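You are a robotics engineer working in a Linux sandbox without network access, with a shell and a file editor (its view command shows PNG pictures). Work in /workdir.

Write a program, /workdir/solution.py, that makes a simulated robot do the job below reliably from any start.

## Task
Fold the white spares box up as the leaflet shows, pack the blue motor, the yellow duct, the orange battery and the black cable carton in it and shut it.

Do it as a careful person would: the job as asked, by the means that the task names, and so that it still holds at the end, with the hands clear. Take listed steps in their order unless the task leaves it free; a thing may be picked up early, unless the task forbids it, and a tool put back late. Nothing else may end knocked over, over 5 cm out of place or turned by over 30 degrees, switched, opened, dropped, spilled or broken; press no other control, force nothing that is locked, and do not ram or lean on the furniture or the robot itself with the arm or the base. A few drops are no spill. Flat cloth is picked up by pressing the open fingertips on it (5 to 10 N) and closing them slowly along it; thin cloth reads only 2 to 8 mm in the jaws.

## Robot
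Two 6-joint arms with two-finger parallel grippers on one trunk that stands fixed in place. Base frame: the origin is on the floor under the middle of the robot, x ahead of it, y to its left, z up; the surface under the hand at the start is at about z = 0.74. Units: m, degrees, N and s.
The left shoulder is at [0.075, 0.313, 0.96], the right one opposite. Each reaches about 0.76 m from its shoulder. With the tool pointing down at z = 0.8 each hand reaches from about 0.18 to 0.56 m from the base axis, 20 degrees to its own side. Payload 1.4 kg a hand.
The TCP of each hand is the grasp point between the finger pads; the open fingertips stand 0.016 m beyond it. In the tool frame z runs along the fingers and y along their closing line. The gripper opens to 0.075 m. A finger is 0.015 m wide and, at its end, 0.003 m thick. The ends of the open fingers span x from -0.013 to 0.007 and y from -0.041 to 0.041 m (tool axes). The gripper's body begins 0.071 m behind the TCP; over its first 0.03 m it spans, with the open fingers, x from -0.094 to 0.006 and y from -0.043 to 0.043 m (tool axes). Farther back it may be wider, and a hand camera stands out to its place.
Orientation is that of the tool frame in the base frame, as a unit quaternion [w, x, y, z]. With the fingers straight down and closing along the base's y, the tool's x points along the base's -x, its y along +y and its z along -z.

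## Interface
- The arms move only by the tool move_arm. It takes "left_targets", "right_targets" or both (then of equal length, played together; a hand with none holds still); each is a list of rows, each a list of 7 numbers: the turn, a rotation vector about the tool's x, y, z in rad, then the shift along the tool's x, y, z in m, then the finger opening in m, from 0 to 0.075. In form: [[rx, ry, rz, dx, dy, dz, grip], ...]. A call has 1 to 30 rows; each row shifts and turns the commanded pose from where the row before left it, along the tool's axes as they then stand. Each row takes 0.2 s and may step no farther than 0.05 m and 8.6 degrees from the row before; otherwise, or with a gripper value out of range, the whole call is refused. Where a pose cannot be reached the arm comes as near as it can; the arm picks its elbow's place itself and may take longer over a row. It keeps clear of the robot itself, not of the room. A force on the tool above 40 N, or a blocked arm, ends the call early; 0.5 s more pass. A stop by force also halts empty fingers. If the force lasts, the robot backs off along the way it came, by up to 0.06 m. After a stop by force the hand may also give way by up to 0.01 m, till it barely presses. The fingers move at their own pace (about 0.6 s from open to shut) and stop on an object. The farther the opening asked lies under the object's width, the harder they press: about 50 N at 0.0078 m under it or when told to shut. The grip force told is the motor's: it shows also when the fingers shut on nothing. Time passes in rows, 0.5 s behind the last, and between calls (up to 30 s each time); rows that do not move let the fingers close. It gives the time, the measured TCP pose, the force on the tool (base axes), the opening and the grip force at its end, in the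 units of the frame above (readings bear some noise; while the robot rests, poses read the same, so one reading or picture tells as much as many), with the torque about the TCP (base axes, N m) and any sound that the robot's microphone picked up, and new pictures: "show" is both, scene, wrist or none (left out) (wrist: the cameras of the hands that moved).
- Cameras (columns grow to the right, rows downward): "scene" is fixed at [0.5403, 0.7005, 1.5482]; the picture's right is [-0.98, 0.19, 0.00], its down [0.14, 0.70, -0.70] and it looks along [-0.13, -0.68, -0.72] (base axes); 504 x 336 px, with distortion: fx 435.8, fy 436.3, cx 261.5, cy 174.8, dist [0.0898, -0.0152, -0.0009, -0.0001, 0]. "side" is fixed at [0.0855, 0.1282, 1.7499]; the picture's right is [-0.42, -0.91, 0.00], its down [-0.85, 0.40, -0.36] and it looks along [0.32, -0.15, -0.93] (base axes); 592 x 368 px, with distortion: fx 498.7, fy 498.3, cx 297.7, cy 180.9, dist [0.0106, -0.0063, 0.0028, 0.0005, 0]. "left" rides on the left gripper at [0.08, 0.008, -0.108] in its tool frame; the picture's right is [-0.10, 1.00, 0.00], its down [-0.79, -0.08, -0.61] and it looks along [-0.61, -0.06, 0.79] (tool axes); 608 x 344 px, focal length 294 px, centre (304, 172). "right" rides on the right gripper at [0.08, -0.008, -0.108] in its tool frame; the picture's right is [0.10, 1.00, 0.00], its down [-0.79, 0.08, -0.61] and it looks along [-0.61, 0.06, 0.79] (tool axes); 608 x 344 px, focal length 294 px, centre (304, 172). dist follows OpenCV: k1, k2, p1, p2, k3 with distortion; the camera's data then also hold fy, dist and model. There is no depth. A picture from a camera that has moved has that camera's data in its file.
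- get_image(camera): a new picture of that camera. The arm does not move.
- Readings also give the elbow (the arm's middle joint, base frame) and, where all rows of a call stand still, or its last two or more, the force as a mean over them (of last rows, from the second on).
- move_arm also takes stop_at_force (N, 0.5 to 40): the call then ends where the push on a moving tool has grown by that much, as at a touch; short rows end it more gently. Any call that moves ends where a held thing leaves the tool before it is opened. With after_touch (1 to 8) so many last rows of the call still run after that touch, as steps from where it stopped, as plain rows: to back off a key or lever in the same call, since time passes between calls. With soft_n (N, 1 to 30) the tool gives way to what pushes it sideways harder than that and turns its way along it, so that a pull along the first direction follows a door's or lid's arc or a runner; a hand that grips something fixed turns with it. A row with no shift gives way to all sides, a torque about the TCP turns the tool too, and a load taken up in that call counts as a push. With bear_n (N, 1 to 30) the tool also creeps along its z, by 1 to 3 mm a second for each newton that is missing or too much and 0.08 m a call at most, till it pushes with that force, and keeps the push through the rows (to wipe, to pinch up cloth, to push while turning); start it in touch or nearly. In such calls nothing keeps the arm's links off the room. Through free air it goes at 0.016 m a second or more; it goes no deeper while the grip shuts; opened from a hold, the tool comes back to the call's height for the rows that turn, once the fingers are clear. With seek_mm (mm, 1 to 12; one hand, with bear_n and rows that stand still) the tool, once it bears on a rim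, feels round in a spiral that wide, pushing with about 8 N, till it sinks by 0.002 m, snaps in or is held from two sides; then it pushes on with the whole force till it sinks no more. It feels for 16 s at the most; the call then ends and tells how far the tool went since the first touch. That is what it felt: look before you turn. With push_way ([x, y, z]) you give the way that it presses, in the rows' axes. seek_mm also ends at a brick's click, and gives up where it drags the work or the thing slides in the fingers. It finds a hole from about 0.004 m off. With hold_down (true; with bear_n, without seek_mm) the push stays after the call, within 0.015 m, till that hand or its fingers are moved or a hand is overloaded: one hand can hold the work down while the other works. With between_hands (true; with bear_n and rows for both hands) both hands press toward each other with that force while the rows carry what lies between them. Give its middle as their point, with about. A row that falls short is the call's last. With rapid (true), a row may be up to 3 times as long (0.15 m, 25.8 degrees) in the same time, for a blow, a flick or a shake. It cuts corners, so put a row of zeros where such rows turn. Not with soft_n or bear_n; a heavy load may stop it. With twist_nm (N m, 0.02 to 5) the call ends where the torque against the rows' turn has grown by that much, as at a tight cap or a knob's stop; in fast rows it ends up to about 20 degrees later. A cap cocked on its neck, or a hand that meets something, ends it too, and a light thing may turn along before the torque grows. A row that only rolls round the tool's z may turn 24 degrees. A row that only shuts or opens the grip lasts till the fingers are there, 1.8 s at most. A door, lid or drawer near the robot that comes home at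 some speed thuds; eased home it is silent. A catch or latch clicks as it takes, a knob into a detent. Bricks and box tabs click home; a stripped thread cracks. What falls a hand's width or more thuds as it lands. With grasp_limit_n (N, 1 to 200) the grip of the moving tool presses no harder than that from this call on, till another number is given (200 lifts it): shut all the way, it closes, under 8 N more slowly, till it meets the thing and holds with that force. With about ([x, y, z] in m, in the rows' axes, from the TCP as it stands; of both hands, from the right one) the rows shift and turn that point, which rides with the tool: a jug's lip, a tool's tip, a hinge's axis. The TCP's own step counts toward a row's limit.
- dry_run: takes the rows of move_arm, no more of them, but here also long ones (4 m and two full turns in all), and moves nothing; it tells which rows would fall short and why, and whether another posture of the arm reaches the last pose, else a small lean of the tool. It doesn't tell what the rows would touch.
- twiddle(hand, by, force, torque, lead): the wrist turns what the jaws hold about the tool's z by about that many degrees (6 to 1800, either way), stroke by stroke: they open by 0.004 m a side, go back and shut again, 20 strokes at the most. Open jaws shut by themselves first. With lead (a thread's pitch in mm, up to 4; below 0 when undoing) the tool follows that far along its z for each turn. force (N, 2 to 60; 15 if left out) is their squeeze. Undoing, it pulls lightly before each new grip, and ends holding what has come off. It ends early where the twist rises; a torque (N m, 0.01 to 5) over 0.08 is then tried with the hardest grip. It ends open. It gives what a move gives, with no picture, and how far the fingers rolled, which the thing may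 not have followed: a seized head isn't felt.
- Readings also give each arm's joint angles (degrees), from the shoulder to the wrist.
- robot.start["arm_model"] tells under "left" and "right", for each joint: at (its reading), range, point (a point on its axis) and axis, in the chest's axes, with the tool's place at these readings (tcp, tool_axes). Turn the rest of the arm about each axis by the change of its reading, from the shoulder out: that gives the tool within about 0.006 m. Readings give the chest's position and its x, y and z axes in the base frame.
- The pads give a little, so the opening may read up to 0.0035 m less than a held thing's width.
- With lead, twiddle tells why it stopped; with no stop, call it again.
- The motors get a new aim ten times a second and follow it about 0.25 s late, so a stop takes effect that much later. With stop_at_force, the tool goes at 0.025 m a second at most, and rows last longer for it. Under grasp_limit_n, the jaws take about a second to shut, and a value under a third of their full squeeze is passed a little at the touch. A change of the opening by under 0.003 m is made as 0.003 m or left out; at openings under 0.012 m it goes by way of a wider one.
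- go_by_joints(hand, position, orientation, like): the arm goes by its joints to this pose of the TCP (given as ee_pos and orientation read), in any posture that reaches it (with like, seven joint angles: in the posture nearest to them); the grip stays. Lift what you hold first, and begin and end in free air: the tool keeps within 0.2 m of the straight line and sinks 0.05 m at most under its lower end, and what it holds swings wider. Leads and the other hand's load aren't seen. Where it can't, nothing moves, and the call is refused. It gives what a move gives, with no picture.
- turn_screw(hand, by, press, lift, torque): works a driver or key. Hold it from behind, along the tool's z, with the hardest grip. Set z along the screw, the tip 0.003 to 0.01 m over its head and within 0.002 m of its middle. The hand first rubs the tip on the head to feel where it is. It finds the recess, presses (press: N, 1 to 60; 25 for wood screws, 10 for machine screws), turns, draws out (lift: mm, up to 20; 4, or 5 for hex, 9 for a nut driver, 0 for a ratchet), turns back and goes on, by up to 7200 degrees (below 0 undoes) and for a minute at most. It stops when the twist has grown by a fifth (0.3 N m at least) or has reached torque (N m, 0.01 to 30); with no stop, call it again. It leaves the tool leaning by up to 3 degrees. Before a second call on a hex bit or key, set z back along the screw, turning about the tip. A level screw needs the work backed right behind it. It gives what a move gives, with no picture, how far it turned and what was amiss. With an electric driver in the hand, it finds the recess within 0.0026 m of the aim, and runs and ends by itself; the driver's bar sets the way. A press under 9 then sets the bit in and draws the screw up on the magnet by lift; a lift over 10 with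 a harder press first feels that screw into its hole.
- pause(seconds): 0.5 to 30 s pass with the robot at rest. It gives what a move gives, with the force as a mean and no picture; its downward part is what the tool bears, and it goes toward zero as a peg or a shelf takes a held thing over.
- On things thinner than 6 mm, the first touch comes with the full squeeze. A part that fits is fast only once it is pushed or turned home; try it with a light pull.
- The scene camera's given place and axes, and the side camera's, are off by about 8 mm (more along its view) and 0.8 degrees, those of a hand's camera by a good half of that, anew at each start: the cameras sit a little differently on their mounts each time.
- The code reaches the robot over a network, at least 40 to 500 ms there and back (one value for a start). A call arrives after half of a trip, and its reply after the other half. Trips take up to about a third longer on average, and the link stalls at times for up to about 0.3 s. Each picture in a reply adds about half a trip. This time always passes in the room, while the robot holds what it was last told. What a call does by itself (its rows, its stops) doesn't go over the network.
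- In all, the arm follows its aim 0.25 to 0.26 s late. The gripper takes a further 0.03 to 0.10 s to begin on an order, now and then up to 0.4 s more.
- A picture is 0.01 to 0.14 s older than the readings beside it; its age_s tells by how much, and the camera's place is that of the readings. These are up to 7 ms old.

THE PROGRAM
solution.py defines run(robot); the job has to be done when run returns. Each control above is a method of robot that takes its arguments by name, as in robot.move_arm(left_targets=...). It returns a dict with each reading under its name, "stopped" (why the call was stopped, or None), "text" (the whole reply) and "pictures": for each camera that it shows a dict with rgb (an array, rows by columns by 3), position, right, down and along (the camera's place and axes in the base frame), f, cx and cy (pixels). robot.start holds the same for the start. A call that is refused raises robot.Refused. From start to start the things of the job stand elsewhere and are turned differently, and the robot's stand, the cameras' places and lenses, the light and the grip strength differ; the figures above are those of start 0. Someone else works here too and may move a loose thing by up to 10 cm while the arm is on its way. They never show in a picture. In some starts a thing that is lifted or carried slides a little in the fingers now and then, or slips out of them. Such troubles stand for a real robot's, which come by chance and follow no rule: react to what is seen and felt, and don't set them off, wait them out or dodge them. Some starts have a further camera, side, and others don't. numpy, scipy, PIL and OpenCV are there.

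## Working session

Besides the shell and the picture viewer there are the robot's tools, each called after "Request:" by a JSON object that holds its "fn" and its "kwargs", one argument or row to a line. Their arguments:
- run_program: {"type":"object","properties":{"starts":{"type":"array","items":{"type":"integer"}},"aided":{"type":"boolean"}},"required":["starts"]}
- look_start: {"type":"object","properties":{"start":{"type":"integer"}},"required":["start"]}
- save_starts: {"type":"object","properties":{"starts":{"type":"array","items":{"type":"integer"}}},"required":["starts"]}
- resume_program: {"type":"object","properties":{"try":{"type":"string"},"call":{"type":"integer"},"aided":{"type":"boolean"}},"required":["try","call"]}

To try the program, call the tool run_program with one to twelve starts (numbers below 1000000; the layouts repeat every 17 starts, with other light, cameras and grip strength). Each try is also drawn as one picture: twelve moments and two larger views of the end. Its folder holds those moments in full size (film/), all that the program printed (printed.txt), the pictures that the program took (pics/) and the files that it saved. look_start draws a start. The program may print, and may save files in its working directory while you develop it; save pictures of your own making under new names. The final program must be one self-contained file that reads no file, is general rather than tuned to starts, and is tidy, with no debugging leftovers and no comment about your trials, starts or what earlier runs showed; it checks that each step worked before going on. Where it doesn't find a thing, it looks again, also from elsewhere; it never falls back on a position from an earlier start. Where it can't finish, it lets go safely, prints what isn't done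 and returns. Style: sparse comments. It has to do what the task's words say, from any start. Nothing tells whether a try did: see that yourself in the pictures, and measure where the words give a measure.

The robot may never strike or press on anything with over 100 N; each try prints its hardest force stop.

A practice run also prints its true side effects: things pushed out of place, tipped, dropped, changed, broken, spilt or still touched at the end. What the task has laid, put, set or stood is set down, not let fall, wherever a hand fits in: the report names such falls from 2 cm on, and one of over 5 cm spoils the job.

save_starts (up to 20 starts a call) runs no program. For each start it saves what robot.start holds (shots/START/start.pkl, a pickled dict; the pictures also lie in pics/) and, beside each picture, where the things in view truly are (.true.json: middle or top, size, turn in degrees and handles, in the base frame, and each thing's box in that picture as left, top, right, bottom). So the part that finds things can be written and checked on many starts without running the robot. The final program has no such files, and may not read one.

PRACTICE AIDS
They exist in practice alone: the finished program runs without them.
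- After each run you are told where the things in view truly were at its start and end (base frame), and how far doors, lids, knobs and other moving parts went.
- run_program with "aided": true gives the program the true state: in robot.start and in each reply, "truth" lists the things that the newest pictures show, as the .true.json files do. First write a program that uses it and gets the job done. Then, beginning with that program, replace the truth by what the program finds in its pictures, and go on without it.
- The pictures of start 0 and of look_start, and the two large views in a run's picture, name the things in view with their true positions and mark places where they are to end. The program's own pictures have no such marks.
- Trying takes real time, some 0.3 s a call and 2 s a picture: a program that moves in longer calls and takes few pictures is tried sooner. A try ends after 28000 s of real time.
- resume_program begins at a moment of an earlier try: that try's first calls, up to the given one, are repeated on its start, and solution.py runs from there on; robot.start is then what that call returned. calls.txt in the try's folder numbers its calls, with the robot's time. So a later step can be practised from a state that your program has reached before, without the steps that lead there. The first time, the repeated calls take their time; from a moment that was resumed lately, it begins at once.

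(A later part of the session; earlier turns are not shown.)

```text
truly, at the start (base frame, m): white spares box middle [0.372, -0.009, 0.741], turned -178.0 degrees; blue motor middle [0.363, 0.293, 0.754], turned 112.0 degrees; white spares box inside top [0.372, -0.011, 0.743], turned -178.0 degrees; yellow duct middle [0.234, 0.279, 0.753], turned -159.0 degrees; orange battery middle [0.263, -0.267, 0.75], turned -101.0 degrees; black cable carton middle [0.477, -0.306, 0.749], turned -77.0 degrees; white spares box lid middle [0.377, -0.163, 0.741], turned to -0.0 degrees (shut 90.0, open 0.0); white spares box lid flap middle [0.38, -0.233, 0.741], turned to 0.0 degrees (shut 90.0, open 0.0); white spares box inner wall middle [0.368, 0.118, 0.741], turned to 0.0 degrees (shut 90.0, open 0.0); white spares box right lid wing middle [0.266, -0.169, 0.741], turned to 0.0 degrees (shut 90.0, open 0.0); white spares box wall top middle [0.369, 0.095, 0.741], turned to -0.0 degrees (shut 90.0, open 0.0); white spares box back wall middle [0.375, -0.089, 0.741], turned to -0.0 degrees (shut 90.0, open 0.0); white spares box front wall middle [0.37, 0.071, 0.741], turned to -0.0 degrees (shut 90.0, open 0.0); white spares box right back ear middle [0.253, -0.092, 0.741], turned to 0.0 degrees (shut 90.0, open 0.0); white spares box left lid wing middle [0.489, -0.162, 0.741], turned to 0.0 degrees (shut 90.0, open 0.0); white spares box right front ear middle [0.248, 0.068, 0.741], turned to -0.0 degrees (shut 90.0, open 0.0)
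truly, at the end (base frame, m): white spares box middle [0.39, 0.019, 0.741], turned 96.0 degrees; blue motor middle [0.329, 0.33, 0.754], turned 119.0 degrees; white spares box inside top [0.389, 0.018, 0.743], turned 96.0 degrees; yellow duct middle [0.234, 0.279, 0.753], turned -159.0 degrees; orange battery middle [0.379, -0.309, 0.75], turned 178.0 degrees; black cable carton middle [0.477, -0.306, 0.749], turned -77.0 degrees; desk fan motor middle [0.31, 0.57, 0.778], turned -90.0 degrees; front guard middle [0.465, 0.445, 0.767], turned -90.0 degrees; propeller middle [0.477, 0.615, 0.752], turned -75.0 degrees; desk fan base middle [0.395, 0.785, 0.769], turned -90.0 degrees; white spares box left lid wing middle [0.246, -0.109, 0.742], turned to 0.4 degrees (shut 90.0, open 0.0); white spares box right back ear middle [0.299, 0.131, 0.742], turned to 0.1 degrees (shut 90.0, open 0.0); white spares box left back ear middle [0.325, -0.111, 0.742], turned to 0.5 degrees (shut 90.0, open 0.0); white spares box right lid wing middle [0.222, 0.113, 0.742], turned to 0.6 degrees (shut 90.0, open 0.0); white spares box right side middle [0.377, 0.14, 0.742], turned to 0.1 degrees (shut 90.0, open 0.0)
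truly, parts that move: white spares box lid turns from 90 (shut) to 0 (open) degrees: -0 at the start, -0.1 to 0.4 on the way, -0.1 at the end; white spares box lid flap turns from 90 (shut) to 0 (open) degrees: 0 at the start, 0 to 0.8 on the way, 0.7 at the end; white spares box inner wall turns from 90 (shut) to 0 (open) degrees: 0 at the start, 0 to 0.1 on the way, 0.1 at the end; white spares box right lid wing turns from 90 (shut) to 0 (open) degrees: 0 at the start, 0 to 0.7 on the way, 0.6 at the end; white spares box wall top turns from 90 (shut) to 0 (open) degrees: -0 at the start, -0 to 0.5 on the way, 0.3 at the end; white spares box back wall turns from 90 (shut) to 0 (open) degrees: -0 at the start, -0.1 to 3.2 on the way, 0 at the end; white spares box front wall turns from 90 (shut) to 0 (open) degrees: -0 at the start, -0 to 1 on the way, 0.4 at the end; white spares box right back ear turns from 90 (shut) to 0 (open) degrees: 0 at the start, 0 to 0.2 on the way, 0.1 at the end
Trying to raise the sides: the left side still lies flat.
Trying to raise the sides: the left side still lies flat.
Trying to raise the sides: the left side still lies flat.
Trying to raise the sides: the left side still lies flat.
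Not done: raise the sides, fold in the ears of the left side, fold in the ears of the right side, roll in the front wall, raise the lid, fold the left wing, fold the right wing, fold the flap, pack the black cable carton, pack the orange battery, pack the yellow duct, pack the blue motor, shut the lid.

start 27: the program ran to its end; ended at 1071 s after 797 calls; force stops 0; side effects: none; picture: runs/072_start27/film.png
truly, at the start (base frame, m): white spares box middle [0.258, -0.127, 0.741], turned -90.0 degrees; blue motor middle [0.496, 0.023, 0.754], turned -42.0 degrees; white spares box inside top [0.259, -0.127, 0.743], turned -90.0 degrees; yellow duct middle [0.46, 0.225, 0.753], turned 76.0 degrees; orange battery middle [0.43, -0.344, 0.75], turned -67.0 degrees; black cable carton middle [0.338, -0.335, 0.749], turned 120.0 degrees; spinner nut middle [0.265, 0.355, 0.749], turned -90.0 degrees; front guard middle [0.415, 0.395, 0.767], turned -90.0 degrees; guard ring nut middle [0.26, 0.435, 0.746], turned -90.0 degrees; desk fan motor middle [0.26, 0.52, 0.778], turned -90.0 degrees; white spares box right back ear middle [0.336, -0.249, 0.741], turned to 0.0 degrees (shut 90.0, open 0.0); white spares box right side middle [0.257, -0.249, 0.741], turned to 0.0 degrees (shut 90.0, open 0.0); propeller middle [0.427, 0.565, 0.752], turned -75.0 degrees; white spares box right lid wing middle [0.413, -0.24, 0.741], turned to 0.0 degrees (shut 90.0, open 0.0); white spares box right front ear middle [0.175, -0.248, 0.741], turned to 0.0 degrees (shut 90.0, open 0.0); white spares box back wall middle [0.337, -0.128, 0.741], turned to -0.0 degrees (shut 90.0, open 0.0)
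truly, at the end (base frame, m): white spares box inside top [0.348, -0.033, 0.743], turned 4.0 degrees; desk fan motor middle [0.26, 0.52, 0.778], turned -90.0 degrees; guard ring nut middle [0.26, 0.435, 0.746], turned -90.0 degrees; spinner nut middle [0.265, 0.355, 0.749], turned -90.0 degrees; front guard middle [0.415, 0.395, 0.767], turned -90.0 degrees; propeller middle [0.427, 0.565, 0.752], turned -75.0 degrees; desk fan base middle [0.345, 0.735, 0.769], turned -90.0 degrees; white spares box wall top middle [0.352, -0.091, 0.783], turned to 83.5 degrees (shut 90.0, open 0.0); white spares box front wall middle [0.352, -0.094, 0.762], turned to 89.3 degrees (shut 90.0, open 0.0)
truly, parts that move: white spares box right back ear turns from 90 (shut) to 0 (open) degrees: 0 at the start, -76.9 to 165.3 on the way, 89.4 at the end; white spares box right side turns from 90 (shut) to 0 (open) degrees: 0 at the start, -0.1 to 160.1 on the way, 90.8 at the end; white spares box right lid wing turns from 90 (shut) to 0 (open) degrees: 0 at the start, 0 to 157 on the way, 90.2 at the end; white spares box right front ear turns from 90 (shut) to 0 (open) degrees: 0 at the start, -76.9 to 157.6 on the way, 93.8 at the end; white spares box back wall turns from 90 (shut) to 0 (open) degrees: -0 at the start, -0.4 to 90.8 on the way, 87.1 at the end; white spares box left side turns from 90 (shut) to 0 (open) degrees: 0 at the start, -0.1 to 160.6 on the way, 90.8 at the end; white spares box left back ear turns from 90 (shut) to 0 (open) degrees: 0 at the start, -78.2 to 161.7 on the way, 89.4 at the end; white spares box left front ear turns from 90 (shut) to 0 (open) degrees: 0 at the start, -78.3 to 158.5 on the way, 89.5 at the end
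The box is folded, packed and shut.

start 33: the program ran to its end; ended at 441 s after 365 calls; force stops 0; side effects: none; picture: runs/072_start33/film.png
truly, at the start (base frame, m): white spares box middle [0.336, 0.039, 0.741], turned -4.0 degrees; blue motor middle [0.304, 0.344, 0.754], turned 138.0 degrees; white spares box inside top [0.337, 0.04, 0.743], turned -4.0 degrees; yellow duct middle [0.62, 0.385, 0.753], turned -30.0 degrees; orange battery middle [0.288, -0.182, 0.75], turned 2.0 degrees; black cable carton middle [0.415, -0.197, 0.749], turned 71.0 degrees; white spares box lid middle [0.348, 0.192, 0.741], turned to -0.0 degrees (shut 90.0, open 0.0); white spares box lid flap middle [0.354, 0.262, 0.741], turned to 0.0 degrees (shut 90.0, open 0.0); white spares box back wall middle [0.343, 0.118, 0.741], turned to -0.0 degrees (shut 90.0, open 0.0); white spares box right lid wing middle [0.46, 0.186, 0.741], turned to 0.0 degrees (shut 90.0, open 0.0); white spares box right back ear middle [0.464, 0.108, 0.741], turned to 0.0 degrees (shut 90.0, open 0.0); white spares box left lid wing middle [0.237, 0.203, 0.741], turned to 0.0 degrees (shut 90.0, open 0.0); white spares box wall top middle [0.329, -0.065, 0.741], turned to -0.0 degrees (shut 90.0, open 0.0); white spares box inner wall middle [0.327, -0.088, 0.741], turned to 0.0 degrees (shut 90.0, open 0.0); white spares box front wall middle [0.33, -0.041, 0.741], turned to -0.0 degrees (shut 90.0, open 0.0); white spares box left back ear middle [0.221, 0.127, 0.741], turned to 0.0 degrees (shut 90.0, open 0.0)
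truly, at the end (base frame, m): white spares box middle [0.391, 0.003, 0.741], turned 82.0 degrees; blue motor middle [0.304, 0.344, 0.754], turned 138.0 degrees; white spares box inside top [0.39, 0.003, 0.743], turned 82.0 degrees; yellow duct middle [0.62, 0.385, 0.753], turned -30.0 degrees; orange battery middle [0.288, -0.182, 0.75], turned 2.0 degrees; black cable carton middle [0.464, -0.221, 0.749], turned 11.0 degrees; spinner nut middle [0.315, 0.505, 0.749], turned -90.0 degrees; guard ring nut middle [0.31, 0.585, 0.746], turned -90.0 degrees; desk fan motor middle [0.31, 0.67, 0.778], turned -90.0 degrees; front guard middle [0.465, 0.545, 0.767], turned -90.0 degrees; propeller middle [0.477, 0.715, 0.752], turned -75.0 degrees; white spares box right lid wing middle [0.253, 0.137, 0.742], turned to 0.3 degrees (shut 90.0, open 0.0); white spares box right back ear middle [0.331, 0.135, 0.742], turned to 0.1 degrees (shut 90.0, open 0.0); white spares box left back ear middle [0.295, -0.106, 0.742], turned to 0.4 degrees (shut 90.0, open 0.0); white spares box left side middle [0.373, -0.118, 0.742], turned to 0.2 degrees (shut 90.0, open 0.0)
truly, parts that move: white spares box lid turns from 90 (shut) to 0 (open) degrees: -0 at the start, -0.4 to 0.5 on the way, -0.1 at the end; white spares box lid flap turns from 90 (shut) to 0 (open) degrees: 0 at the start, 0 to 0.4 on the way, 0.4 at the end; white spares box back wall turns from 90 (shut) to 0 (open) degrees: -0 at the start, -0 to 3 on the way, 0.1 at the end; white spares box right lid wing turns from 90 (shut) to 0 (open) degrees: 0 at the start, 0 to 0.3 on the way, 0.3 at the end; white spares box right back ear turns from 90 (shut) to 0 (open) degrees: 0 at the start, -0.1 to 0.2 on the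 way, 0.1 at the end; white spares box left lid wing turns from 90 (shut) to 0 (open) degrees: 0 at the start, 0 to 1.8 on the way, 1.2 at the end; white spares box wall top turns from 90 (shut) to 0 (open) degrees: -0 at the start, -0.1 to 0.4 on the way, 0.1 at the end; white spares box inner wall turns from 90 (shut) to 0 (open) degrees: 0 at the start, 0 to 0.1 on the way, 0.1 at the end
Trying to raise the sides: the left side still lies flat.
Trying to raise the sides: the left side still lies flat.
Not done: raise the sides, fold in the ears of the left side, fold in the ears of the right side, roll in the front wall, raise the lid, fold the left wing, fold the right wing, fold the flap, pack the black cable carton, pack the orange battery, pack the yellow duct, pack the blue motor, shut the lid.
```

```bash
cd /workdir; wc -l src/*.py; cat mk.sh; ls dev; ls runs | tail -20
```

```text
  172 src/a_kin.py
  371 src/b_rig.py
  127 src/c_box.py
  160 src/d_eye.py
  153 src/e_room.py
  230 src/f_survey.py
  548 src/g_skills.py
  265 src/h_job.py
 2026 total
#!/bin/bash
cat src/[a-z]_*.py dev/dbg.py "$@" > solution.py
a2.py
a3.py
cheat.py
clear.py
dbg.py
e.py
e1.py
e2.py
e3.py
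e4.py
e5.py
f1.py
f2.py
f3.py
f4.py
f5.py
f6.py
f7.py
f8.py
fake.py
feas.py
fit0.py
g0.py
kin.py
layouts.py
lib.py
mark.py
motion.py
p.py
probe.npz
q.py
q2.py
q3.py
q4.py
q5.py
q6.py
q7.py
q8.py
r.py
raw.py
shut_ok.py
snap.py
stiff.py
stop5.py
sub.py
sum.py
t.py
t1.py
tips.py
top.py
v1.py
v2.py
v3.py
v4.py
v5.py
v6.py
v7.py
v8.py
v9.py
vl.py
vp.py
vt.py
068_start6
068_start7
068_start8
068_start9
069_start3
070_start3
070_start4
071_start4
072_start17
072_start18
072_start19
072_start20
072_start21
072_start22
072_start23
072_start24
072_start25
072_start26
072_start27
072_start33
```

```bash
cd /workdir; cat src/h_job.py
```

```text
# ---- carrying the parts ----

def sight(rig, hand, name):
    if rig.rehearsing:
        return rig.parts[name]
    rig.pause(0.5)
    part = find_part(rig, [rig.view(camera) for camera in (*rig.eyes, hand.name)], name)
    rig.parts[name] = part or seek(rig, name)
    rig.expect(part, f'the {name} is not where it was')
    return part


def fit_in(rig, hand):
    """Rehearses whether the fingers and their load fit between the box's walls and what is packed."""
    if rig.rehearsing:
        balls = np.vstack([*hand.body()[:2], np.c_[at(hand.pose(), hand.load[:, :3]), hand.load[:, 3]]])
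        balls = balls[balls[:, 2] > TABLE + 12]
        things = [rig.box, *(Part(name, rig.box.pose @ pose) for name, pose in rig.packed.items())]
        rig.need(0.3 + min((thing.distance(balls[:, :3]) - balls[:, 3]).min() for thing in things) / 5, 'the fingers would not fit')


def pick(rig, name, hand, yaw, lean):
    was = rig.parts[name]
    width = was.size[1]
    grip = tool(at(was.pose, 7 * Z), yaw, lean)
    rig.travel({hand: up(grip @ shift(0, 0, -35), 35, min(width + 36, 75)), rig.other(hand): wide(rig.other(hand))})
    part = sight(rig, hand, name)
    moved = where(part.pose) - where(was.pose)
    rig.expect(np.hypot(*moved[:2]) < 15 and (part.round or abs(wrap(moved[2], 180)) < 12), f'the {name} has moved')
    grip = shift(*moved[:2], 0) @ grip
    rig.held = name
    close_in(rig, hand, up(grip, 30))
    rig.move({hand: [grip]}, 100)
    fit_in(rig, hand)
    rig.squeeze(hand, width - 7)
    rig.expect(-4.5 < hand.gap - width < 5, f'the fingers missed the {name}')
    points = Part(name, inv(tool(7 * Z, 0, lean))).points()
    hand.load = np.c_[points, np.zeros(len(points))]
    return grip


def boxed(rig, pose):
    return (np.abs(at(inv(rig.box.pose), pose[:3, 3])[:2]) < (95, 52)).all()


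def put(rig, hand, name, end):
    """Carries a part low and sets it down; in the box, round ones are then drawn clear of where the wings come down."""
    inside = boxed(rig, end)
    lift(rig, hand, height=56 if inside or boxed(rig, hand.goal.pose) else 25)
    rig.travel({hand: up(end, 56 if inside else 25)})
    rig.settle(hand)
    rig.expect(hand.gap > hand.grip + 2, f'the {name} has slipped out')
    rig.move({hand: [up(end, 8)]}, 80)
    rig.move({hand: [Way(end, None, -1.5 * Z)]}, 30)
    NOTE(rig, 'down', (hand.pose() - end)[:3, 3], hand.gap)
    rig.expect((hand.pose() - end)[2, 3] < 8, f'something is under the {name}')
    fit_in(rig, hand)
    if inside and rig.parts[name].round:
        rig.move({hand: [Way(shift(6 * unit((rig.box.pose - end)[:3, 3] * (1, 1, 0))) @ end, None, -0.5 * Z)]}, 30)
    rig.move({hand: [hand.goal._replace(grip=KINDS[name].size[1] + 9)]}, 30)
    hand.load = np.zeros((0, 4))
    lift(rig, hand)


def carry(rig, name, hand, yaw, lean, target):
    start = pick(rig, name, hand, yaw, lean)
    try:
        put(rig, hand, name, target @ tool(7 * Z, 0, lean))
    except Trouble:
        if len(hand.load) and hand.gap > hand.grip + 2 and not rig.rehearsing:
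            put(rig, hand, name, start)
        raise
    rig.parts[name], rig.held = Part(name, target), None


def takes(rig, name, leans):
    """Hands and angles with which a part can be picked up; the jaws turn a bar that lies askew between them."""
    part = rig.parts[name]
    for lean in leans:
        for hand in sorted(rig.hands, key=lambda h: -h.side * part.pose[1, 3]):
            ahead = heading(part.pose[:3, 3] - hand.shoulder)
            along = ahead + wrap(where(part.pose)[2] - ahead, 180)
            yaws = ([ahead + a for a in (0, 25, -25, 50, -50, 80, -80)] if part.round else
                    [a + b for b in (0, 15, -15, 30, -30) for a in (along, along + 180)])
            how = rig.choose(pick, [(name, hand, yaw, lean) for yaw in yaws])
            if how:
                yield how


def pack(rig, name):
    x, y, yaw = KINDS[name].berth
    ends, turns = ((x, -x), (0, 180, 20, -20, 160, 200)) if rig.parts[name].round else ((x,), (0, 180))
    berths = [rig.box.pose @ shift(x, y, CARD) @ turn(Z, yaw + more) for more in turns for x in ends]
    rig.do(carry, ((*take, berth) for take in takes(rig, name, (10, 0, 20)) for berth in berths))
    part = sight(rig, min(rig.hands, key=lambda h: abs(h.goal.pose[1, 3])), name)
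    pose = inv(rig.box.pose) @ part.pose
    NOTE(rig, 'packed', where(pose))
    rig.expect(boxed(rig, part.pose), f'the {name} is not in the box')
    rig.packed[name] = pose
    del rig.parts[name]


def park(rig, name, balls):
    """Sets a part down on bare table, clear of the balls; tells whether it could."""
    part, clear = rig.parts[name], np.ones(GRID.shape[:2], np.uint8)
    for ball, square in zip(balls, (balls[:, 3] + 12) ** 2 - (balls[:, 2] - TABLE - part.size[2]).clip(0) ** 2):
        if square > 0:
            cv2.circle(clear, tuple(map(int, cell(ball)[::-1])), round(np.sqrt(square) / CELL), 0, -1)
    spare = np.min([CELL * cv2.distanceTransform(clear, cv2.DIST_L2, 5), rig.room.apart - 15, apart_from(rig.box) - 10]
                   + [apart_from(other) - 20 for other in rig.parts.values() if other is not part], 0) - part.size[0] / 2
    free = rig.room.bare & rig.room.bears(FLOOR, 15 + part.size[0] / 2) & (spare > 5)

    def ways():
        for take in takes(rig, name, (10, 0, 20, 30, -20, 40, 48, -30)):
            hand, places = take[1], GRID[::4, ::4][free[::4, ::4]]
            reach = np.linalg.norm(places - hand.shoulder[:2], axis=1)
            cost = np.abs(reach - 340) + 0.6 * np.linalg.norm(places - part.pose[:2, 3], axis=1) - 4 * spare[cell(places)].clip(0, 20)
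            for place in places[np.argsort(cost + 1e4 * (reach > 470))][:min(25, (reach <= 470).sum())]:
                yield *take, spot(*place, heading(place - hand.shoulder[:2]))

    how = rig.choose(carry, ways())
    if how:
        rig.attempt(carry, how)
    return bool(how)


# ---- the job ----

TRIES = 16
Step = namedtuple('Step', 'what done skill homes')


def stale(rig, place):
    """Whether the step has been tried twice with the box about there."""
    return sum(np.hypot(*(place - old)[:2]) < 25 and abs(wrap(place[2] - old[2])) < 8 for old in rig.tried) > 1


def stations(rig, homes):
    """Places for the box about those that suit a step, the nearest first."""
    now = where(rig.box.pose)
    offsets = (np.array(list(np.ndindex(9, 5, 5))) - (4, 2, 2)) * (22, 28, 10)
    places = np.vstack([home + offsets for home in homes])
    cost = np.linalg.norm(np.tile(offsets, (len(homes), 1)) * (1, 1, 2.5), axis=1)
    cost += 0.3 * np.linalg.norm(np.c_[places[:, :2] - now[:2], 2.5 * wrap(places[:, 2] - now[2])], axis=1)
    return [spot(*place) for place in places[np.argsort(cost)] if not stale(rig, place)]


def advance(rig, step):
    """Does a step where the box stands, or moves the box toward a place where it can be done."""
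    def there(rig, station):
        stand(rig, station)
        step.skill(rig)

    yaw = where(rig.box.pose)[2]
    here = any(abs(wrap(home[2] - yaw)) < 32 for home in step.homes) and rig.rehearse(step.skill)[0]
    here *= 0.1 if stale(rig, where(rig.box.pose)) else 1
    places = stations(rig, step.homes) if here < 0.35 else []
    for _ in range(4):
        how = rig.choose(there, [(place,) for place in places])
        if how is None or rig.rehearse(there, *how)[0] < here + 0.15:
            break
        move = mover(rig, *how)
        if move:
            NOTE(rig, 'move to', where(how[0]), move[0].__name__, move[1][1:])
            rig.attempt(*move)
            return look(rig)
        places = [place for place in places if np.abs(place - how[0])[:2, 3].max() > 25]
    if not here:
        raise Cramped(f'there is no room to {step.what}')
    NOTE(rig, step.what, here)
    rig.tried = rig.tried + [where(rig.box.pose)] * (not rig.rehearsing)
    step.skill(rig)


def fold_in_thought(rig):
    rig.parts = {}
    for step in FOLDING[max(rig.stage - 1, 0):]:
        for _ in range(6):
            if step.homes and not step.done(rig):
                advance(rig, step)


def make_room(rig):
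    """Parks the parts that would be in the way of the folding, or lie too far off to be packed."""
    balls = np.vstack([np.zeros((1, 4)), *rig.rehearse(fold_in_thought)[1]])
    awkward = [name for name, part in rig.parts.items()
               if (part.distance(balls[:, :3]) - balls[:, 3]).min() < 10 or not any(takes(rig, name, (10, 0, 20)))]
    NOTE(rig, 'awkward', awkward)
    for name in 2 * awkward:
        if name in awkward and park(rig, name, balls):
            NOTE(rig, 'parked', name, where(rig.parts[name].pose))
            awkward.remove(name)
    rig.tidy = True


def bent(least, *names):
    return lambda rig: min(rig.box.angles[name] for name in names) >= least


ACROSS, ALONG = [(392, 10, -90), (392, 10, 90)], [(390, -10, 0)]
FOLDING = [
    Step('make room', lambda rig: rig.tidy, make_room, None),
    Step('raise the sides', bent(88, *SIDES), fold_sides, ACROSS),
    *(Step(f'fold in the ears of the {side}', bent(85, *ears(side)), lambda rig, side=side: rig.do(fold_ears, [(side, 0), (side, 15), (side, 28)]),
           ACROSS) for side in SIDES),
    Step('roll in the front wall', bent(70, *FRONT), fold_front, [(410, 20, -18)]),
    Step('raise the lid', bent(22, 'back wall'), raise_lid, ALONG),
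    Step('fold the left wing', bent(85, WINGS[0]), lambda rig: rig.do(fold_wing, [(WINGS[0], a) for a in (24, 30, 18)]), [(436, -55, 0)]),
    Step('fold the right wing', bent(85, WINGS[1]), lambda rig: rig.do(fold_wing, [(WINGS[1], a) for a in (30, 24, 36)]), [(365, -30, 32)]),
    Step('fold the flap', bent(40, 'flap'), lambda rig: rig.do(fold_flap, [(35,), (25,), (45,)]), [(380, 0, -15)])]
JOB = [
    Step('find the box and the parts', lambda rig: len(rig.parts) == len(KINDS), survey, None),
    *FOLDING,
    *(Step(f'pack the {name}', lambda rig, name=name: name in rig.packed, partial(pack, name=name), [(385, 30, -75)]) for name in KINDS),
    Step('shut the lid', lambda rig: tucked(rig.box, 8), shut_lid, [(372, -25, 15)])]


def let_go(rig):
    """Eases off, opens the fingers and draws both hands back."""
    order = sorted(rig.hands, key=lambda h: h.goal.force[2], reverse=True)
    with suppress(Trouble):
        rig.send([{h: (h.aim + t * (h.motors - h.aim), h.grip) for h in rig.hands} for t in (0.3, 0.6, 0.8, 1)])
    for hand in order:
        hand.rest(hand.aim)
        pose, grip = hand.pose(), min(hand.gap + 14 * (hand.gap > hand.grip + 0.5), 75)
        back = pose @ shift(0, 0, -40)
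        for way in (Way(pose, grip), back, up(back, 40).pose):
            with suppress(Trouble):
                if pose[2, 3] < TABLE + 160:
                    rig.move({hand: [way if isinstance(way, Way) else hand.pose(hand.nearest(way))]}, 100)
        hand.load = np.zeros((0, 4))
    rig.held = None


def finish(rig, step):
    """Works at a step till it is seen to be done; tells whether it is."""
    trouble, rig.failed, rig.tried = None, [], []
    for _ in range(TRIES):
        try:
            if trouble and rig.stage:
                look(rig)
                if isinstance(trouble, Cramped):
                    make_room(rig)
            MARK(rig)
            if step.done(rig):
                return True
            trouble = None
            advance(rig, step) if step.homes else step.skill(rig)
        except Trouble as error:
            trouble = error
            print(f'Trying to {step.what}: {trouble}.')
            let_go(rig)
    return False


def run(robot):
    rig = RESUMED(robot)
    while rig.stage < len(JOB) and finish(rig, JOB[rig.stage]):
        rig.stage += 1
    with suppress(Trouble):
        rig.travel({hand: wide(hand) for hand in rig.hands})
    undone = [step.what for step in JOB[rig.stage:]]
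    print('Not done: ' + ', '.join(undone) + '.' if undone else 'The box is folded, packed and shut.')
```

```bash
cd /workdir; sed -n 1,420p src/g_skills.py
```

```text
# ---- grips and presses ----

def opposite(name):
    return name.replace('left', 'right') if 'left' in name else name.replace('right', 'left')


def ears(side):
    return side.replace('side', 'front ear'), side.replace('side', 'back ear')


def moment(name, angle):
    """What it takes to bend a crease, in N mm."""
    length = {'side': 112, 'ear': 36, 'wing': 96, 'flap': 183}[name.split()[-1]]
    return length * np.interp(angle, [0, 15, 90], [0, 1.1, 1.4])


def fingers(crease, slant, place, gap=0, force=np.zeros(3), offset=0):
    """Fingers that close across a crease and slant toward it; the point so far outward of their middle lies at place."""
    flip = 1 if crease[0, 0] < 0 else -1
    R = (crease @ turn(X, -slant))[:3, :3] @ np.diag([flip, -flip, -1])
    arm = -flip * offset * R[:, 1]
    return Way(frame(R, place - arm), gap, force, np.cross(arm, force))


def felt(hand, frame_, offset=0):
    """Where that point of the fingers has got to, in a crease's frame."""
    out = np.sign(hand.pose()[:3, 1] @ frame_[:3, 1])
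    return at(inv(frame_), hand.touch((0, out * offset, 0)))


def close_in(rig, hand, way):
    rig.move({hand: [way]}, 180)
    rig.settle(hand)


def lift(rig, *hands, height=70):
    rig.move({h: [Way(h.goal.pose), up(h.goal, height)] for h in hands}, 200)


def press(rig, presses, force):
    rig.move({h: [up(way, 8)] for h, way in presses.items()}, 160)
    rig.move({h: [way, way._replace(force=-5 * Z)] for h, way in presses.items()}, 22)
    rig.move({h: [way._replace(force=-force * Z)] for h, way in presses.items()}, 80)
    PRESSED(rig, presses)


def work(rig, hand, ways, speed):
    """Moves one hand while the other, pressing the box down, leans against its push."""
    held = rig.other(hand).goal
    rig.move({hand: ways, rig.other(hand): [held._replace(force=held.force * Z - 0.7 * way.force * [1, 1, 0]) for way in ways]}, speed)


def wall_grip(box, name, flip, lean=0, along=0):
    crease = box.crease(name) @ shift(0, 0, 3.4 * (name == 'front wall'))
    return crease @ frame(np.array([[flip, 0, 0], [0, 0, -1], [0, flip, 0]]), (along, 19, 0)) @ turn(Y, -lean)


def pinch(rig, hand, pose, thickness):
    close_in(rig, hand, up(pose, 28))
    rig.move({hand: [pose]}, 100)
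    tips = np.vstack(hand.body()[:2])
    rig.need((rig.box.distance(tips[:, :3], set(NAMES) - set(BACK_EARS)) - tips[:, 3]).min() / 15 + 9 * (not rig.rehearsing), 'an ear is in the way')
    rig.squeeze(hand, 0)
    rig.expect(-1.2 < hand.gap - thickness < 2.5, 'the fingers missed the wall')


def hold_front(rig, start):
    """The right hand takes the rolled wall, while the left goes to where it starts."""
    grip = wall_grip(rig.box, 'front wall', 1)
    approach(rig, {rig.left: start, rig.right: up(grip, 55, 28)})
    pinch(rig, rig.right, grip, 8.5)
    return grip


def release(rig, hand):
    pose = hand.goal.pose
    rig.move({hand: [Way(pose), Way(pose, 24), up(pose, 55, 24)]}, 160)


# ---- moving the box ----

def stand(rig, pose):
    """Takes the box to stand there, if there is room."""
    rim = np.c_[rig.box.rim()[::2], np.zeros(len(RIM[::2]))]
    before = rig.room_round(rim)
    rig.box = rig.box.moved(pose)
    rim[:, :3] = rig.box.rim()[::2]
    rig.need(rig.room_round(rim) / np.clip(before, 1, 15) + 0.2 * (before < 3), 'the box would touch something')
    rig.need(rig.room.bears(pose[:3, 3], 55), 'the box would hang off the table')


def trail(start, end, share, bow):
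    return [shift(bow * sin(180 * t), 0, 0) @ blend(start, end, t) for t in np.linspace(0, share, 9)[1:]]


def shove(rig, poses, spread, lean):
    """Slides the flat blank under a fingertip of each hand."""
    start, half = rig.box.pose, poses[len(poses) // 2]
    points = np.array([(x, y, CARD) for x in range(-90, 91, 10) for y in range(-80, 191, 10)])
    points = points[np.all([rig.room.bears(at(pose, points), 15) for pose in (start, *poses)], 0)]
    rig.need(len(points) > 1, 'the box hangs off the table')
    grips = {}
    for hand in rig.hands:
        place = min(at(half, points), key=lambda p: np.linalg.norm(p[:2] - (370, half[1, 3] / 2 + spread * hand.side)))
        grips[hand] = inv(half) @ tool(place + 0.08 * lean * Z, -45 * hand.side, lean)
    approach(rig, {h: up(start @ grip, 70, 0) for h, grip in grips.items()})
    press(rig, {h: Way(start @ grip) for h, grip in grips.items()}, 5)
    for pose in poses:
        stand(rig, pose)
    rig.move({h: [Way(b @ grip, 0, 2.2 * unit((b @ grip - a @ grip)[:3, 3]) - 5 * Z) for a, b in zip([start] + poses, poses)]
              for h, grip in grips.items()}, 100)
    rig.move({h: [Way(h.pose(), 0, -3 * Z), up(h.pose(), 70)] for h in rig.hands}, 160)


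def swing(rig, poses, hand, name, flip, lean):
    """Draws the box along by a wall that stands."""
    grip = wall_grip(rig.box, name, flip, lean)
    approach(rig, {hand: up(grip, 55, 28), rig.other(hand): wide(rig.other(hand))})
    pinch(rig, hand, grip, 2 if name in SIDES else 8.5)
    haul(rig, hand, poses)
    rig.settle(hand)
    release(rig, hand)


def haul(rig, hand, poses, torque=np.zeros(3)):
    grip = inv(rig.box.pose) @ hand.goal.pose
    for some in [[pose] for pose in poses] if rig.rehearsing else [poses]:
        stand(rig, some[-1])
        rig.move({hand: [Way(pose @ grip, 0, 0 * Z, torque) for pose in some]}, 110)


def mover(rig, station):
    """A skill and a way to bring the box to a station, or a part of the way there."""
    start, angles = rig.box.pose, rig.box.angles
    walls = ['front wall'] if angles['front wall'] > 80 else [name for name in SIDES if angles[name] > 70]
    most = 1 if walls else min(1, 50 / (abs(spin(inv(start) @ station)[2]) + 1), 110 / np.linalg.norm((station - start)[:3, 3] + 1))
    for share in (most, 0.6 * most, 0.35 * most):
        for bow in (0, -40, 40):
            poses = trail(start, station, share, bow)
            if rig.rehearse(lambda rig: [stand(rig, pose) for pose in poses])[0]:
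                ways = ([(poses, hand, name, flip, lean) for lean in (15, 30, 0, 40) for hand in rig.hands for name in walls for flip in (1, -1)]
                        or [(poses, spread, lean) for lean in (0, 10, 20) for spread in (120, 150, 90)])
                how = rig.choose(swing if walls else shove, ways)
                if how:
                    return swing if walls else shove, how
                break
    return None


# ---- folding ----

def prise_side(rig, name):
    """Holds a side flap down and tips the rest of the blank up by the far edge, which leaves the flap a little raised."""
    crease, far = rig.box.hinge(name), rig.box.hinge(opposite(name))
    hand, holder, hold = rig.facing(far), rig.facing(crease), fingers(crease, 15, at(crease, (0, 21, 1.5)))

    hooked = rig.box.angles[opposite(name)] >= 5
    out, firm = (34, 1.5) if hooked else (41.5, 5)

    def way(angle, out, height, inward=0, across=0, down=0):
        edge = far @ turn(X, angle, (0, -203, 0))
        for slant in np.arange(12, 60, 2) + hooked * (16 + angle / 2):
            way = fingers(edge, slant, at(edge, (0, out, height)), 30, edge[:3, :3] @ (0, -inward, across) - down * Z, 15)
            if hand.joints(way.pose)[3] < LIMITS[3, 1] - 6:
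                return way
        return way

    approach(rig, {hand: up(way(0, 50, 0), 65), holder: up(hold, 65)})
    rig.doubt = SIDES
    press(rig, {holder: hold}, 20)
    close_in(rig, hand, way(0, 50, 6))
    rig.move({hand: [way(0, 50, -1.5), way(0, 49, -1.5, down=5)]}, 25)
    height = felt(hand, far, 15)[2]
    work(rig, hand, [way(0, out, height, firm + 1, 0, 2)], 20)
    NOTE(rig, 'edge', felt(hand, far, 15), height)
    for angles in ((2,), (5,), (9, 13), (20, 27, 35)):
        work(rig, hand, [way(angle, out, height, firm * (1 - angle / 120), 0.5) for angle in angles], 60)
    NOTE(rig, 'top', felt(hand, far @ turn(X, 35, (0, -203, 0)), 15))
    work(rig, hand, [way(angle, out, height, firm / 2) for angle in (25, 15, 5)] + [way(3, 54, height)], 100)
    lift(rig, hand, holder)
    rig.box = rig.box.bent({name: 9})


def tip_box(rig, name, wall, flip, lean, back):
    """Does the same for a panel by a wall that stands."""
    crease = rig.box.hinge(name)
    holder, hold = rig.facing(crease), fingers(crease, 35, at(crease, (20 * (name in FRONT), 25, 3)))
    hand, start = rig.other(holder), rig.box.pose
    grip = shift(-back * crease[:3, 1]) @ wall_grip(rig.box, wall, flip, lean)
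    poses = [crease @ turn(X, -angle) @ inv(crease) @ start for angle in range(0, 46, 9)]
    approach(rig, {hand: up(grip, 55, 28), holder: up(hold, 65)})
    rig.doubt = FRONT + BACK_EARS if name in FRONT else SIDES
    pinch(rig, hand, grip, 2)
    press(rig, {holder: hold}, 20)
    haul(rig, hand, poses[1:], -250 * crease[:3, 0])
    haul(rig, hand, poses[4:2:-1])
    rig.move({holder: [hold, up(hold.pose @ shift(0, 0, -40), 50)]}, 200)
    haul(rig, hand, poses[2::-1])
    release(rig, hand)
    rig.box = rig.box.bent({name: 12})


def tips(name):
    return [(name, wall, flip, lean, back) for lean in (40, 30, 15, 0) for back in ((15, 3) if name in FRONT else (0,))
            for wall in SIDES if wall != name for flip in (1, -1)]


def raise_side(rig, name):
    """Card springs back, so the side is pushed far over and held there."""
    crease, far, start = rig.box.hinge(name), rig.box.hinge(opposite(name)), rig.box.angles[name]
    hand, holder, hold = rig.facing(crease), rig.facing(far), fingers(far, 25, at(far, (0, -52, 1.5)))

    def flat(out, height, inward=0, down=0):
        return fingers(crease, 32, at(crease, (0, out, height)), 30, -inward * crease[:3, 1] - down * Z, 15)

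    def arc(angle, load=1, back=0):
        flap, out = crease @ turn(X, angle), np.interp(angle, [15, 45], [32, 27])
        force = 0.9 * moment(name, angle) / np.interp(angle, [50, 70], [41, out]) + np.interp(angle, [130, 143, 156], [0, 7, 10])
        place = at(flap, (0, out + back, np.interp(angle, [90, 150], [-1.5, -3])))
        return fingers(crease, np.interp(angle, [45, 90], [32, 6]), place, 30, load * force * flap[:3, 2], 15)

    entry = flat(52, 7) if start < 25 else arc(start - 12, 0, 28)
    approach(rig, {hand: up(entry, 55), holder: up(hold, 65)})
    rig.doubt = [name, *ears(name)]
    press(rig, {holder: hold}, 24)
    close_in(rig, hand, entry)
    if start < 25:
        rig.move({hand: [flat(51, 0), flat(50, -1, 0, 4), flat(33, -1, 2, 2)]}, 25)
        NOTE(rig, 'scoop', felt(hand, crease, 15))
    else:
        rig.move({hand: [arc(start - 12, 0)]}, 60)
    work(rig, hand, [arc(angle) for angle in (15, 30, 45, 60, 75, 90, 105, 120, 132, 143, 150, 156) if angle > start - 10], 60)
    NOTE(rig, 'over', felt(hand, crease, 15))
    rig.pause(3)
    work(rig, hand, [arc(angle, (angle - 82) / 80) for angle in (130, 110, 92, 82)] + [up(arc(74, 0), 50)], 100)
    lift(rig, holder)
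    rig.box = rig.box.bent({name: 91} | dict.fromkeys(ears(name), -38))


def fold_sides(rig):
    for name in SIDES:
        if rig.box.angles[name] < 5:
            rig.do(tip_box, tips(name)) if rig.box.angles[opposite(name)] > 70 else rig.do(prise_side, [(name,)])
            look(rig)
            rig.expect(rig.box.angles[name] >= 5, f'the {name} still lies flat')
    for name in SIDES:
        if rig.box.angles[name] < 88:
            rig.do(raise_side, [(name,)])
            look(rig)


def turn_ear(rig, hand, name, also, lean):
    """Pinches the near ear and turns it with the wrist."""
    box, now = rig.box, rig.box.angles[name]

    def way(angle, gap=0, height=0, torque=0):
        ear = box.bent({name: angle}).crease(name)
        sense = np.sign(ear[2, 0])
        grip = ear @ frame(np.array([[0, 0, -sense], [-1, 0, 0], [0, sense, 0]]), (sense * (2 + height), 34 + 0.35 * lean, 0))
        return Way(grip @ turn(Y, -lean), gap, 0 * Z, torque * ear[:3, 0])

    def astride(angle, height):
        return Way(frame(way(angle).pose[:3, :3], way(now, 0, height).pose[:3, 3]), min(28 + 0.7 * (angle - now), 75))

    start = next((a for a in np.arange(now, now + 76, 2) if hand.slack(astride(a, 55)) > 5), now + 76)
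    also(astride(start, 55))
    close_in(rig, hand, astride(start, 25))
    rig.move({hand: [astride(start, 0), way(start, 22)]}, 80)
    rig.squeeze(hand, 0)
    rig.expect(0.8 < hand.gap < 5, f'the fingers missed the {name}')
    rig.move({hand: [way(a, 0, 0, moment(name, a)) for a in np.linspace(start, 158, 8)[1:]]}, 100)
    rig.pause(3)
    rig.move({hand: [way(a, 0, 0, 0.8 * (a - 88)) for a in (135, 112, 90)] + [way(90, 25), way(90, 25, 55)]}, 100)
    rig.box = box.bent({name: 88})


def crimp_ear(rig, hand, name, also):
    """Sweeps the far ear round with one finger and squeezes it against its side."""
    hinge, now = rig.box.hinge(name), rig.box.angles[name]

    def way(inward, out, gap=36, height=0):
        return Way(tool(at(hinge, (0, out, inward - gap / 2)) + height * Z, heading(hinge[:3, 1])), gap)

    first = min(47 * sin(now) - 18, 24) if now < 60 else 24
    also(way(first, 24, 36, 55))
    close_in(rig, hand, way(first, 24, 36, 25))
    rig.move({hand: [way(first, 24), way(25, 24), way(25, 0), way(24, -6, 26.5), way(24, -20, 26.5)]}, 70)
    rig.move({hand: [way(8, -20, 9)]}, 30)
    rig.pause(2)
    NOTE(rig, 'crimp', hand.gap)
    rig.move({hand: [way(24, -20, 26), way(24, -4, 26), way(25, 8), way(25, 8, 36, 55)]}, 50)
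    rig.box = rig.box.bent({name: 93})


def fold_ears(rig, side, lean):
    far = rig.box.hinge(opposite(side))
    holder, hold = rig.facing(far), fingers(far, 20, at(far, (0, -42, 1.5)))
    hand = rig.other(holder)

    def go(way):
        if holder.goal.force.any():
            return rig.travel({hand: way})
        approach(rig, {hand: way, holder: up(hold, 65)})
        press(rig, {holder: hold}, 22)

    rig.doubt = [side, *ears(side)]
    for name, skill in zip(sorted(ears(side), key=lambda name: rig.box.hinge(name)[0, 3]), (partial(turn_ear, lean=lean), crimp_ear)):
        if rig.box.angles[name] < 85:
            skill(rig, hand, name, go)
    lift(rig, holder)
    look(rig)


# wall's angle, curl of its top, place on the inner wall, slant, gap, push across, push inward, finger's thickness
ROLL = [(20, 5, 27, 35, 0, 1.5, 1.5, 3), (40, 15, 27, 35, 0, 2.5, 1, 3), (65, 15, 28, 32, 10, 2.8, 0.5, 3), (85, 15, 30, 30, 30, 3, 0, 3),
        (92, 30, 30, 28, 44, 5, 0, 3), (90, 55, 30, 28, 44, 7, 0, 3), (90, 80, 30, 25, 42, 7.5, 1, 1.5), (90, 105, 30, 12, 38, 7, 5, 0),
        (90, 125, 30, 0, 34, 6, 9, 0)]
ROLLED = dict(zip(FRONT, (89.4, 82, 97))) | dict.fromkeys(SIDES + FRONT_EARS, 90)


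def roll_front(rig):
    """One finger raises the front wall and curls its end over, the other ends outside it; then both squeeze it home."""
    box, hand, holder = rig.box, rig.right, rig.left
    crease, back = box.hinge('front wall'), box.hinge('back wall')
    hold = fingers(back, 35, at(back, (-25, -44, 3)))

    def way(wall, curl, out, slant, gap, across=0, inward=0, thickness=3, height=-1.5):
        top = np.interp(curl, [0, 26, 103], [0, 13, 90])
        inner = box.bent(dict(zip(FRONT, (wall, top, curl - top)))).crease('inner wall')
        return fingers(crease, slant, at(inner, (0, out, height)), gap, across * inner[:3, 2] - inward * crease[:3, 1], -gap / 2 - thickness)

    def astride(gap, height, down):
        return fingers(crease, 0, at(crease, (0, 1.5, height - 1.5)), gap, -down * Z, gap / 2)._replace(torque=0 * Z)

    approach(rig, {hand: up(way(0, 0, 54, 35, 0), 65), holder: up(hold, 65)})
    rig.doubt = FRONT + BACK_EARS
    press(rig, {holder: hold}, 24)
    close_in(rig, hand, way(0, 0, 54, 35, 0, height=12))
    rig.move({hand: [way(0, 0, 50, 35, 0, height=6), way(0, 0, 30, 35, 0, 0, 1, height=6)]}, 50)
    NOTE(rig, 'scoop', felt(hand, crease))
    rig.box, rig.heard = box.bent(dict(zip(FRONT, (52, 48, 12)))), 'click' * rig.rehearsing
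    work(rig, hand, [way(*key) for key in ROLL], 60)
    NOTE(rig, 'curl', felt(hand, crease), hand.gap)
    rig.move({hand: [astride(29, 14, 10)]}, 40)
    for down in (10, 14, 18):
        rig.move({hand: [astride(29, 4, down)]}, 40)
        NOTE(rig, 'down', felt(hand, crease))
        if felt(hand, crease)[2] < 6.5:
            break
    rig.move({hand: [astride(29, 4, 3)]}, 100)
    rig.move({hand: [astride(9, 4, 3)._replace(grip=0)]}, 30)
    rig.squeeze(hand, 0)
    NOTE(rig, 'squeezed', felt(hand, crease), hand.gap)
    if 6 < hand.gap < 14 or rig.rehearsing:
        latch(rig, hand)
    rig.squeeze(hand, 24 if rig.box.angles['front wall'] > 80 else 60)
    lift(rig, hand, height=75)
    lift(rig, holder)


def latch(rig, hand):
    """A light grip drags the inner wall down till its tabs click into their slots."""
    seat = rig.box.pose @ tool((0, -55.5, 6))
    for grip in (15, 19, 12):
        rig.squeeze(hand, 20)
        rig.move({hand: [up(seat, 13, 20)]}, 60)
        rig.squeeze(hand, 0, grip)
        NOTE(rig, 'light', felt(hand, rig.box.pose), hand.gap)
        for down in (14, 21, 28):
            rig.move({hand: [Way(seat, 0, -down * Z)]}, 40)
            NOTE(rig, 'latch', felt(hand, rig.box.pose), hand.gap)
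            if 'click' in rig.heard or felt(hand, seat)[2] > -1:
                break
        rig.move({hand: [Way(seat, 0, -3 * Z)]}, 100)
        if 'click' in rig.heard:
            rig.box, rig.doubt, rig.fixed = rig.box.bent(ROLLED), BACK_EARS, ROLLED
            return


def fold_front(rig):
    if rig.box.angles['front wall'] < 7:
        rig.do(tip_box, tips('front wall'))
        look(rig)
        rig.expect(rig.box.angles['front wall'] >= 7, 'the front wall still lies flat')
    rig.do(roll_front)
    look(rig)


def tuck_ears(rig):
    """Pushes back ears in that have crept out over the back wall's crease, where they would jam it."""
    hand, crease = rig.left, rig.box.hinge('back wall')
    for name in BACK_EARS:
        if rig.box.angles[name] < 87:
            x = -70 if 'left' in name else 60
            outside, inside = (fingers(crease, 25, at(crease, (x, y, 18)), 0, force * crease[:3, 1]) for y, force in ((26, 0), (-24, -2)))
            rig.travel({hand: up(outside, 55)}) if rig.right.goal.grip == 0 and rig.right.goal.pose[2, 3] < TABLE + 30 else hold_front(rig, up(outside, 55))
            rig.doubt = BACK_EARS
            close_in(rig, hand, up(outside, 25))
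            rig.move({hand: [outside, inside, outside, up(outside, 55)]}, 70)
            rig.box = rig.box.bent({name: 92})
    release(rig, rig.right)
    look(rig)


def raise_lid(rig):
    """One hand lifts the box so that the other gets under the flap and swings the lid up."""
    if not bent(87, *BACK_EARS)(rig):
        return tuck_ears(rig)
    hand, holder, crease = rig.left, rig.right, rig.box.hinge('back wall')

    def way(angle, out, slant=40, across=0, inward=0, height=-1.5):
        lid = crease @ turn(X, angle)
        return fingers(crease, slant, at(lid, (0, out, height)), 0, lid[:3, :3] @ (0, -inward, across), -3)._replace(torque=0 * Z)

    grip = hold_front(rig, up(way(0, 200), 65))
    rig.doubt = TOP + BACK_EARS
    rig.move({holder: [up(grip, 28)]}, 100)
    close_in(rig, hand, way(0, 200, height=8))
```

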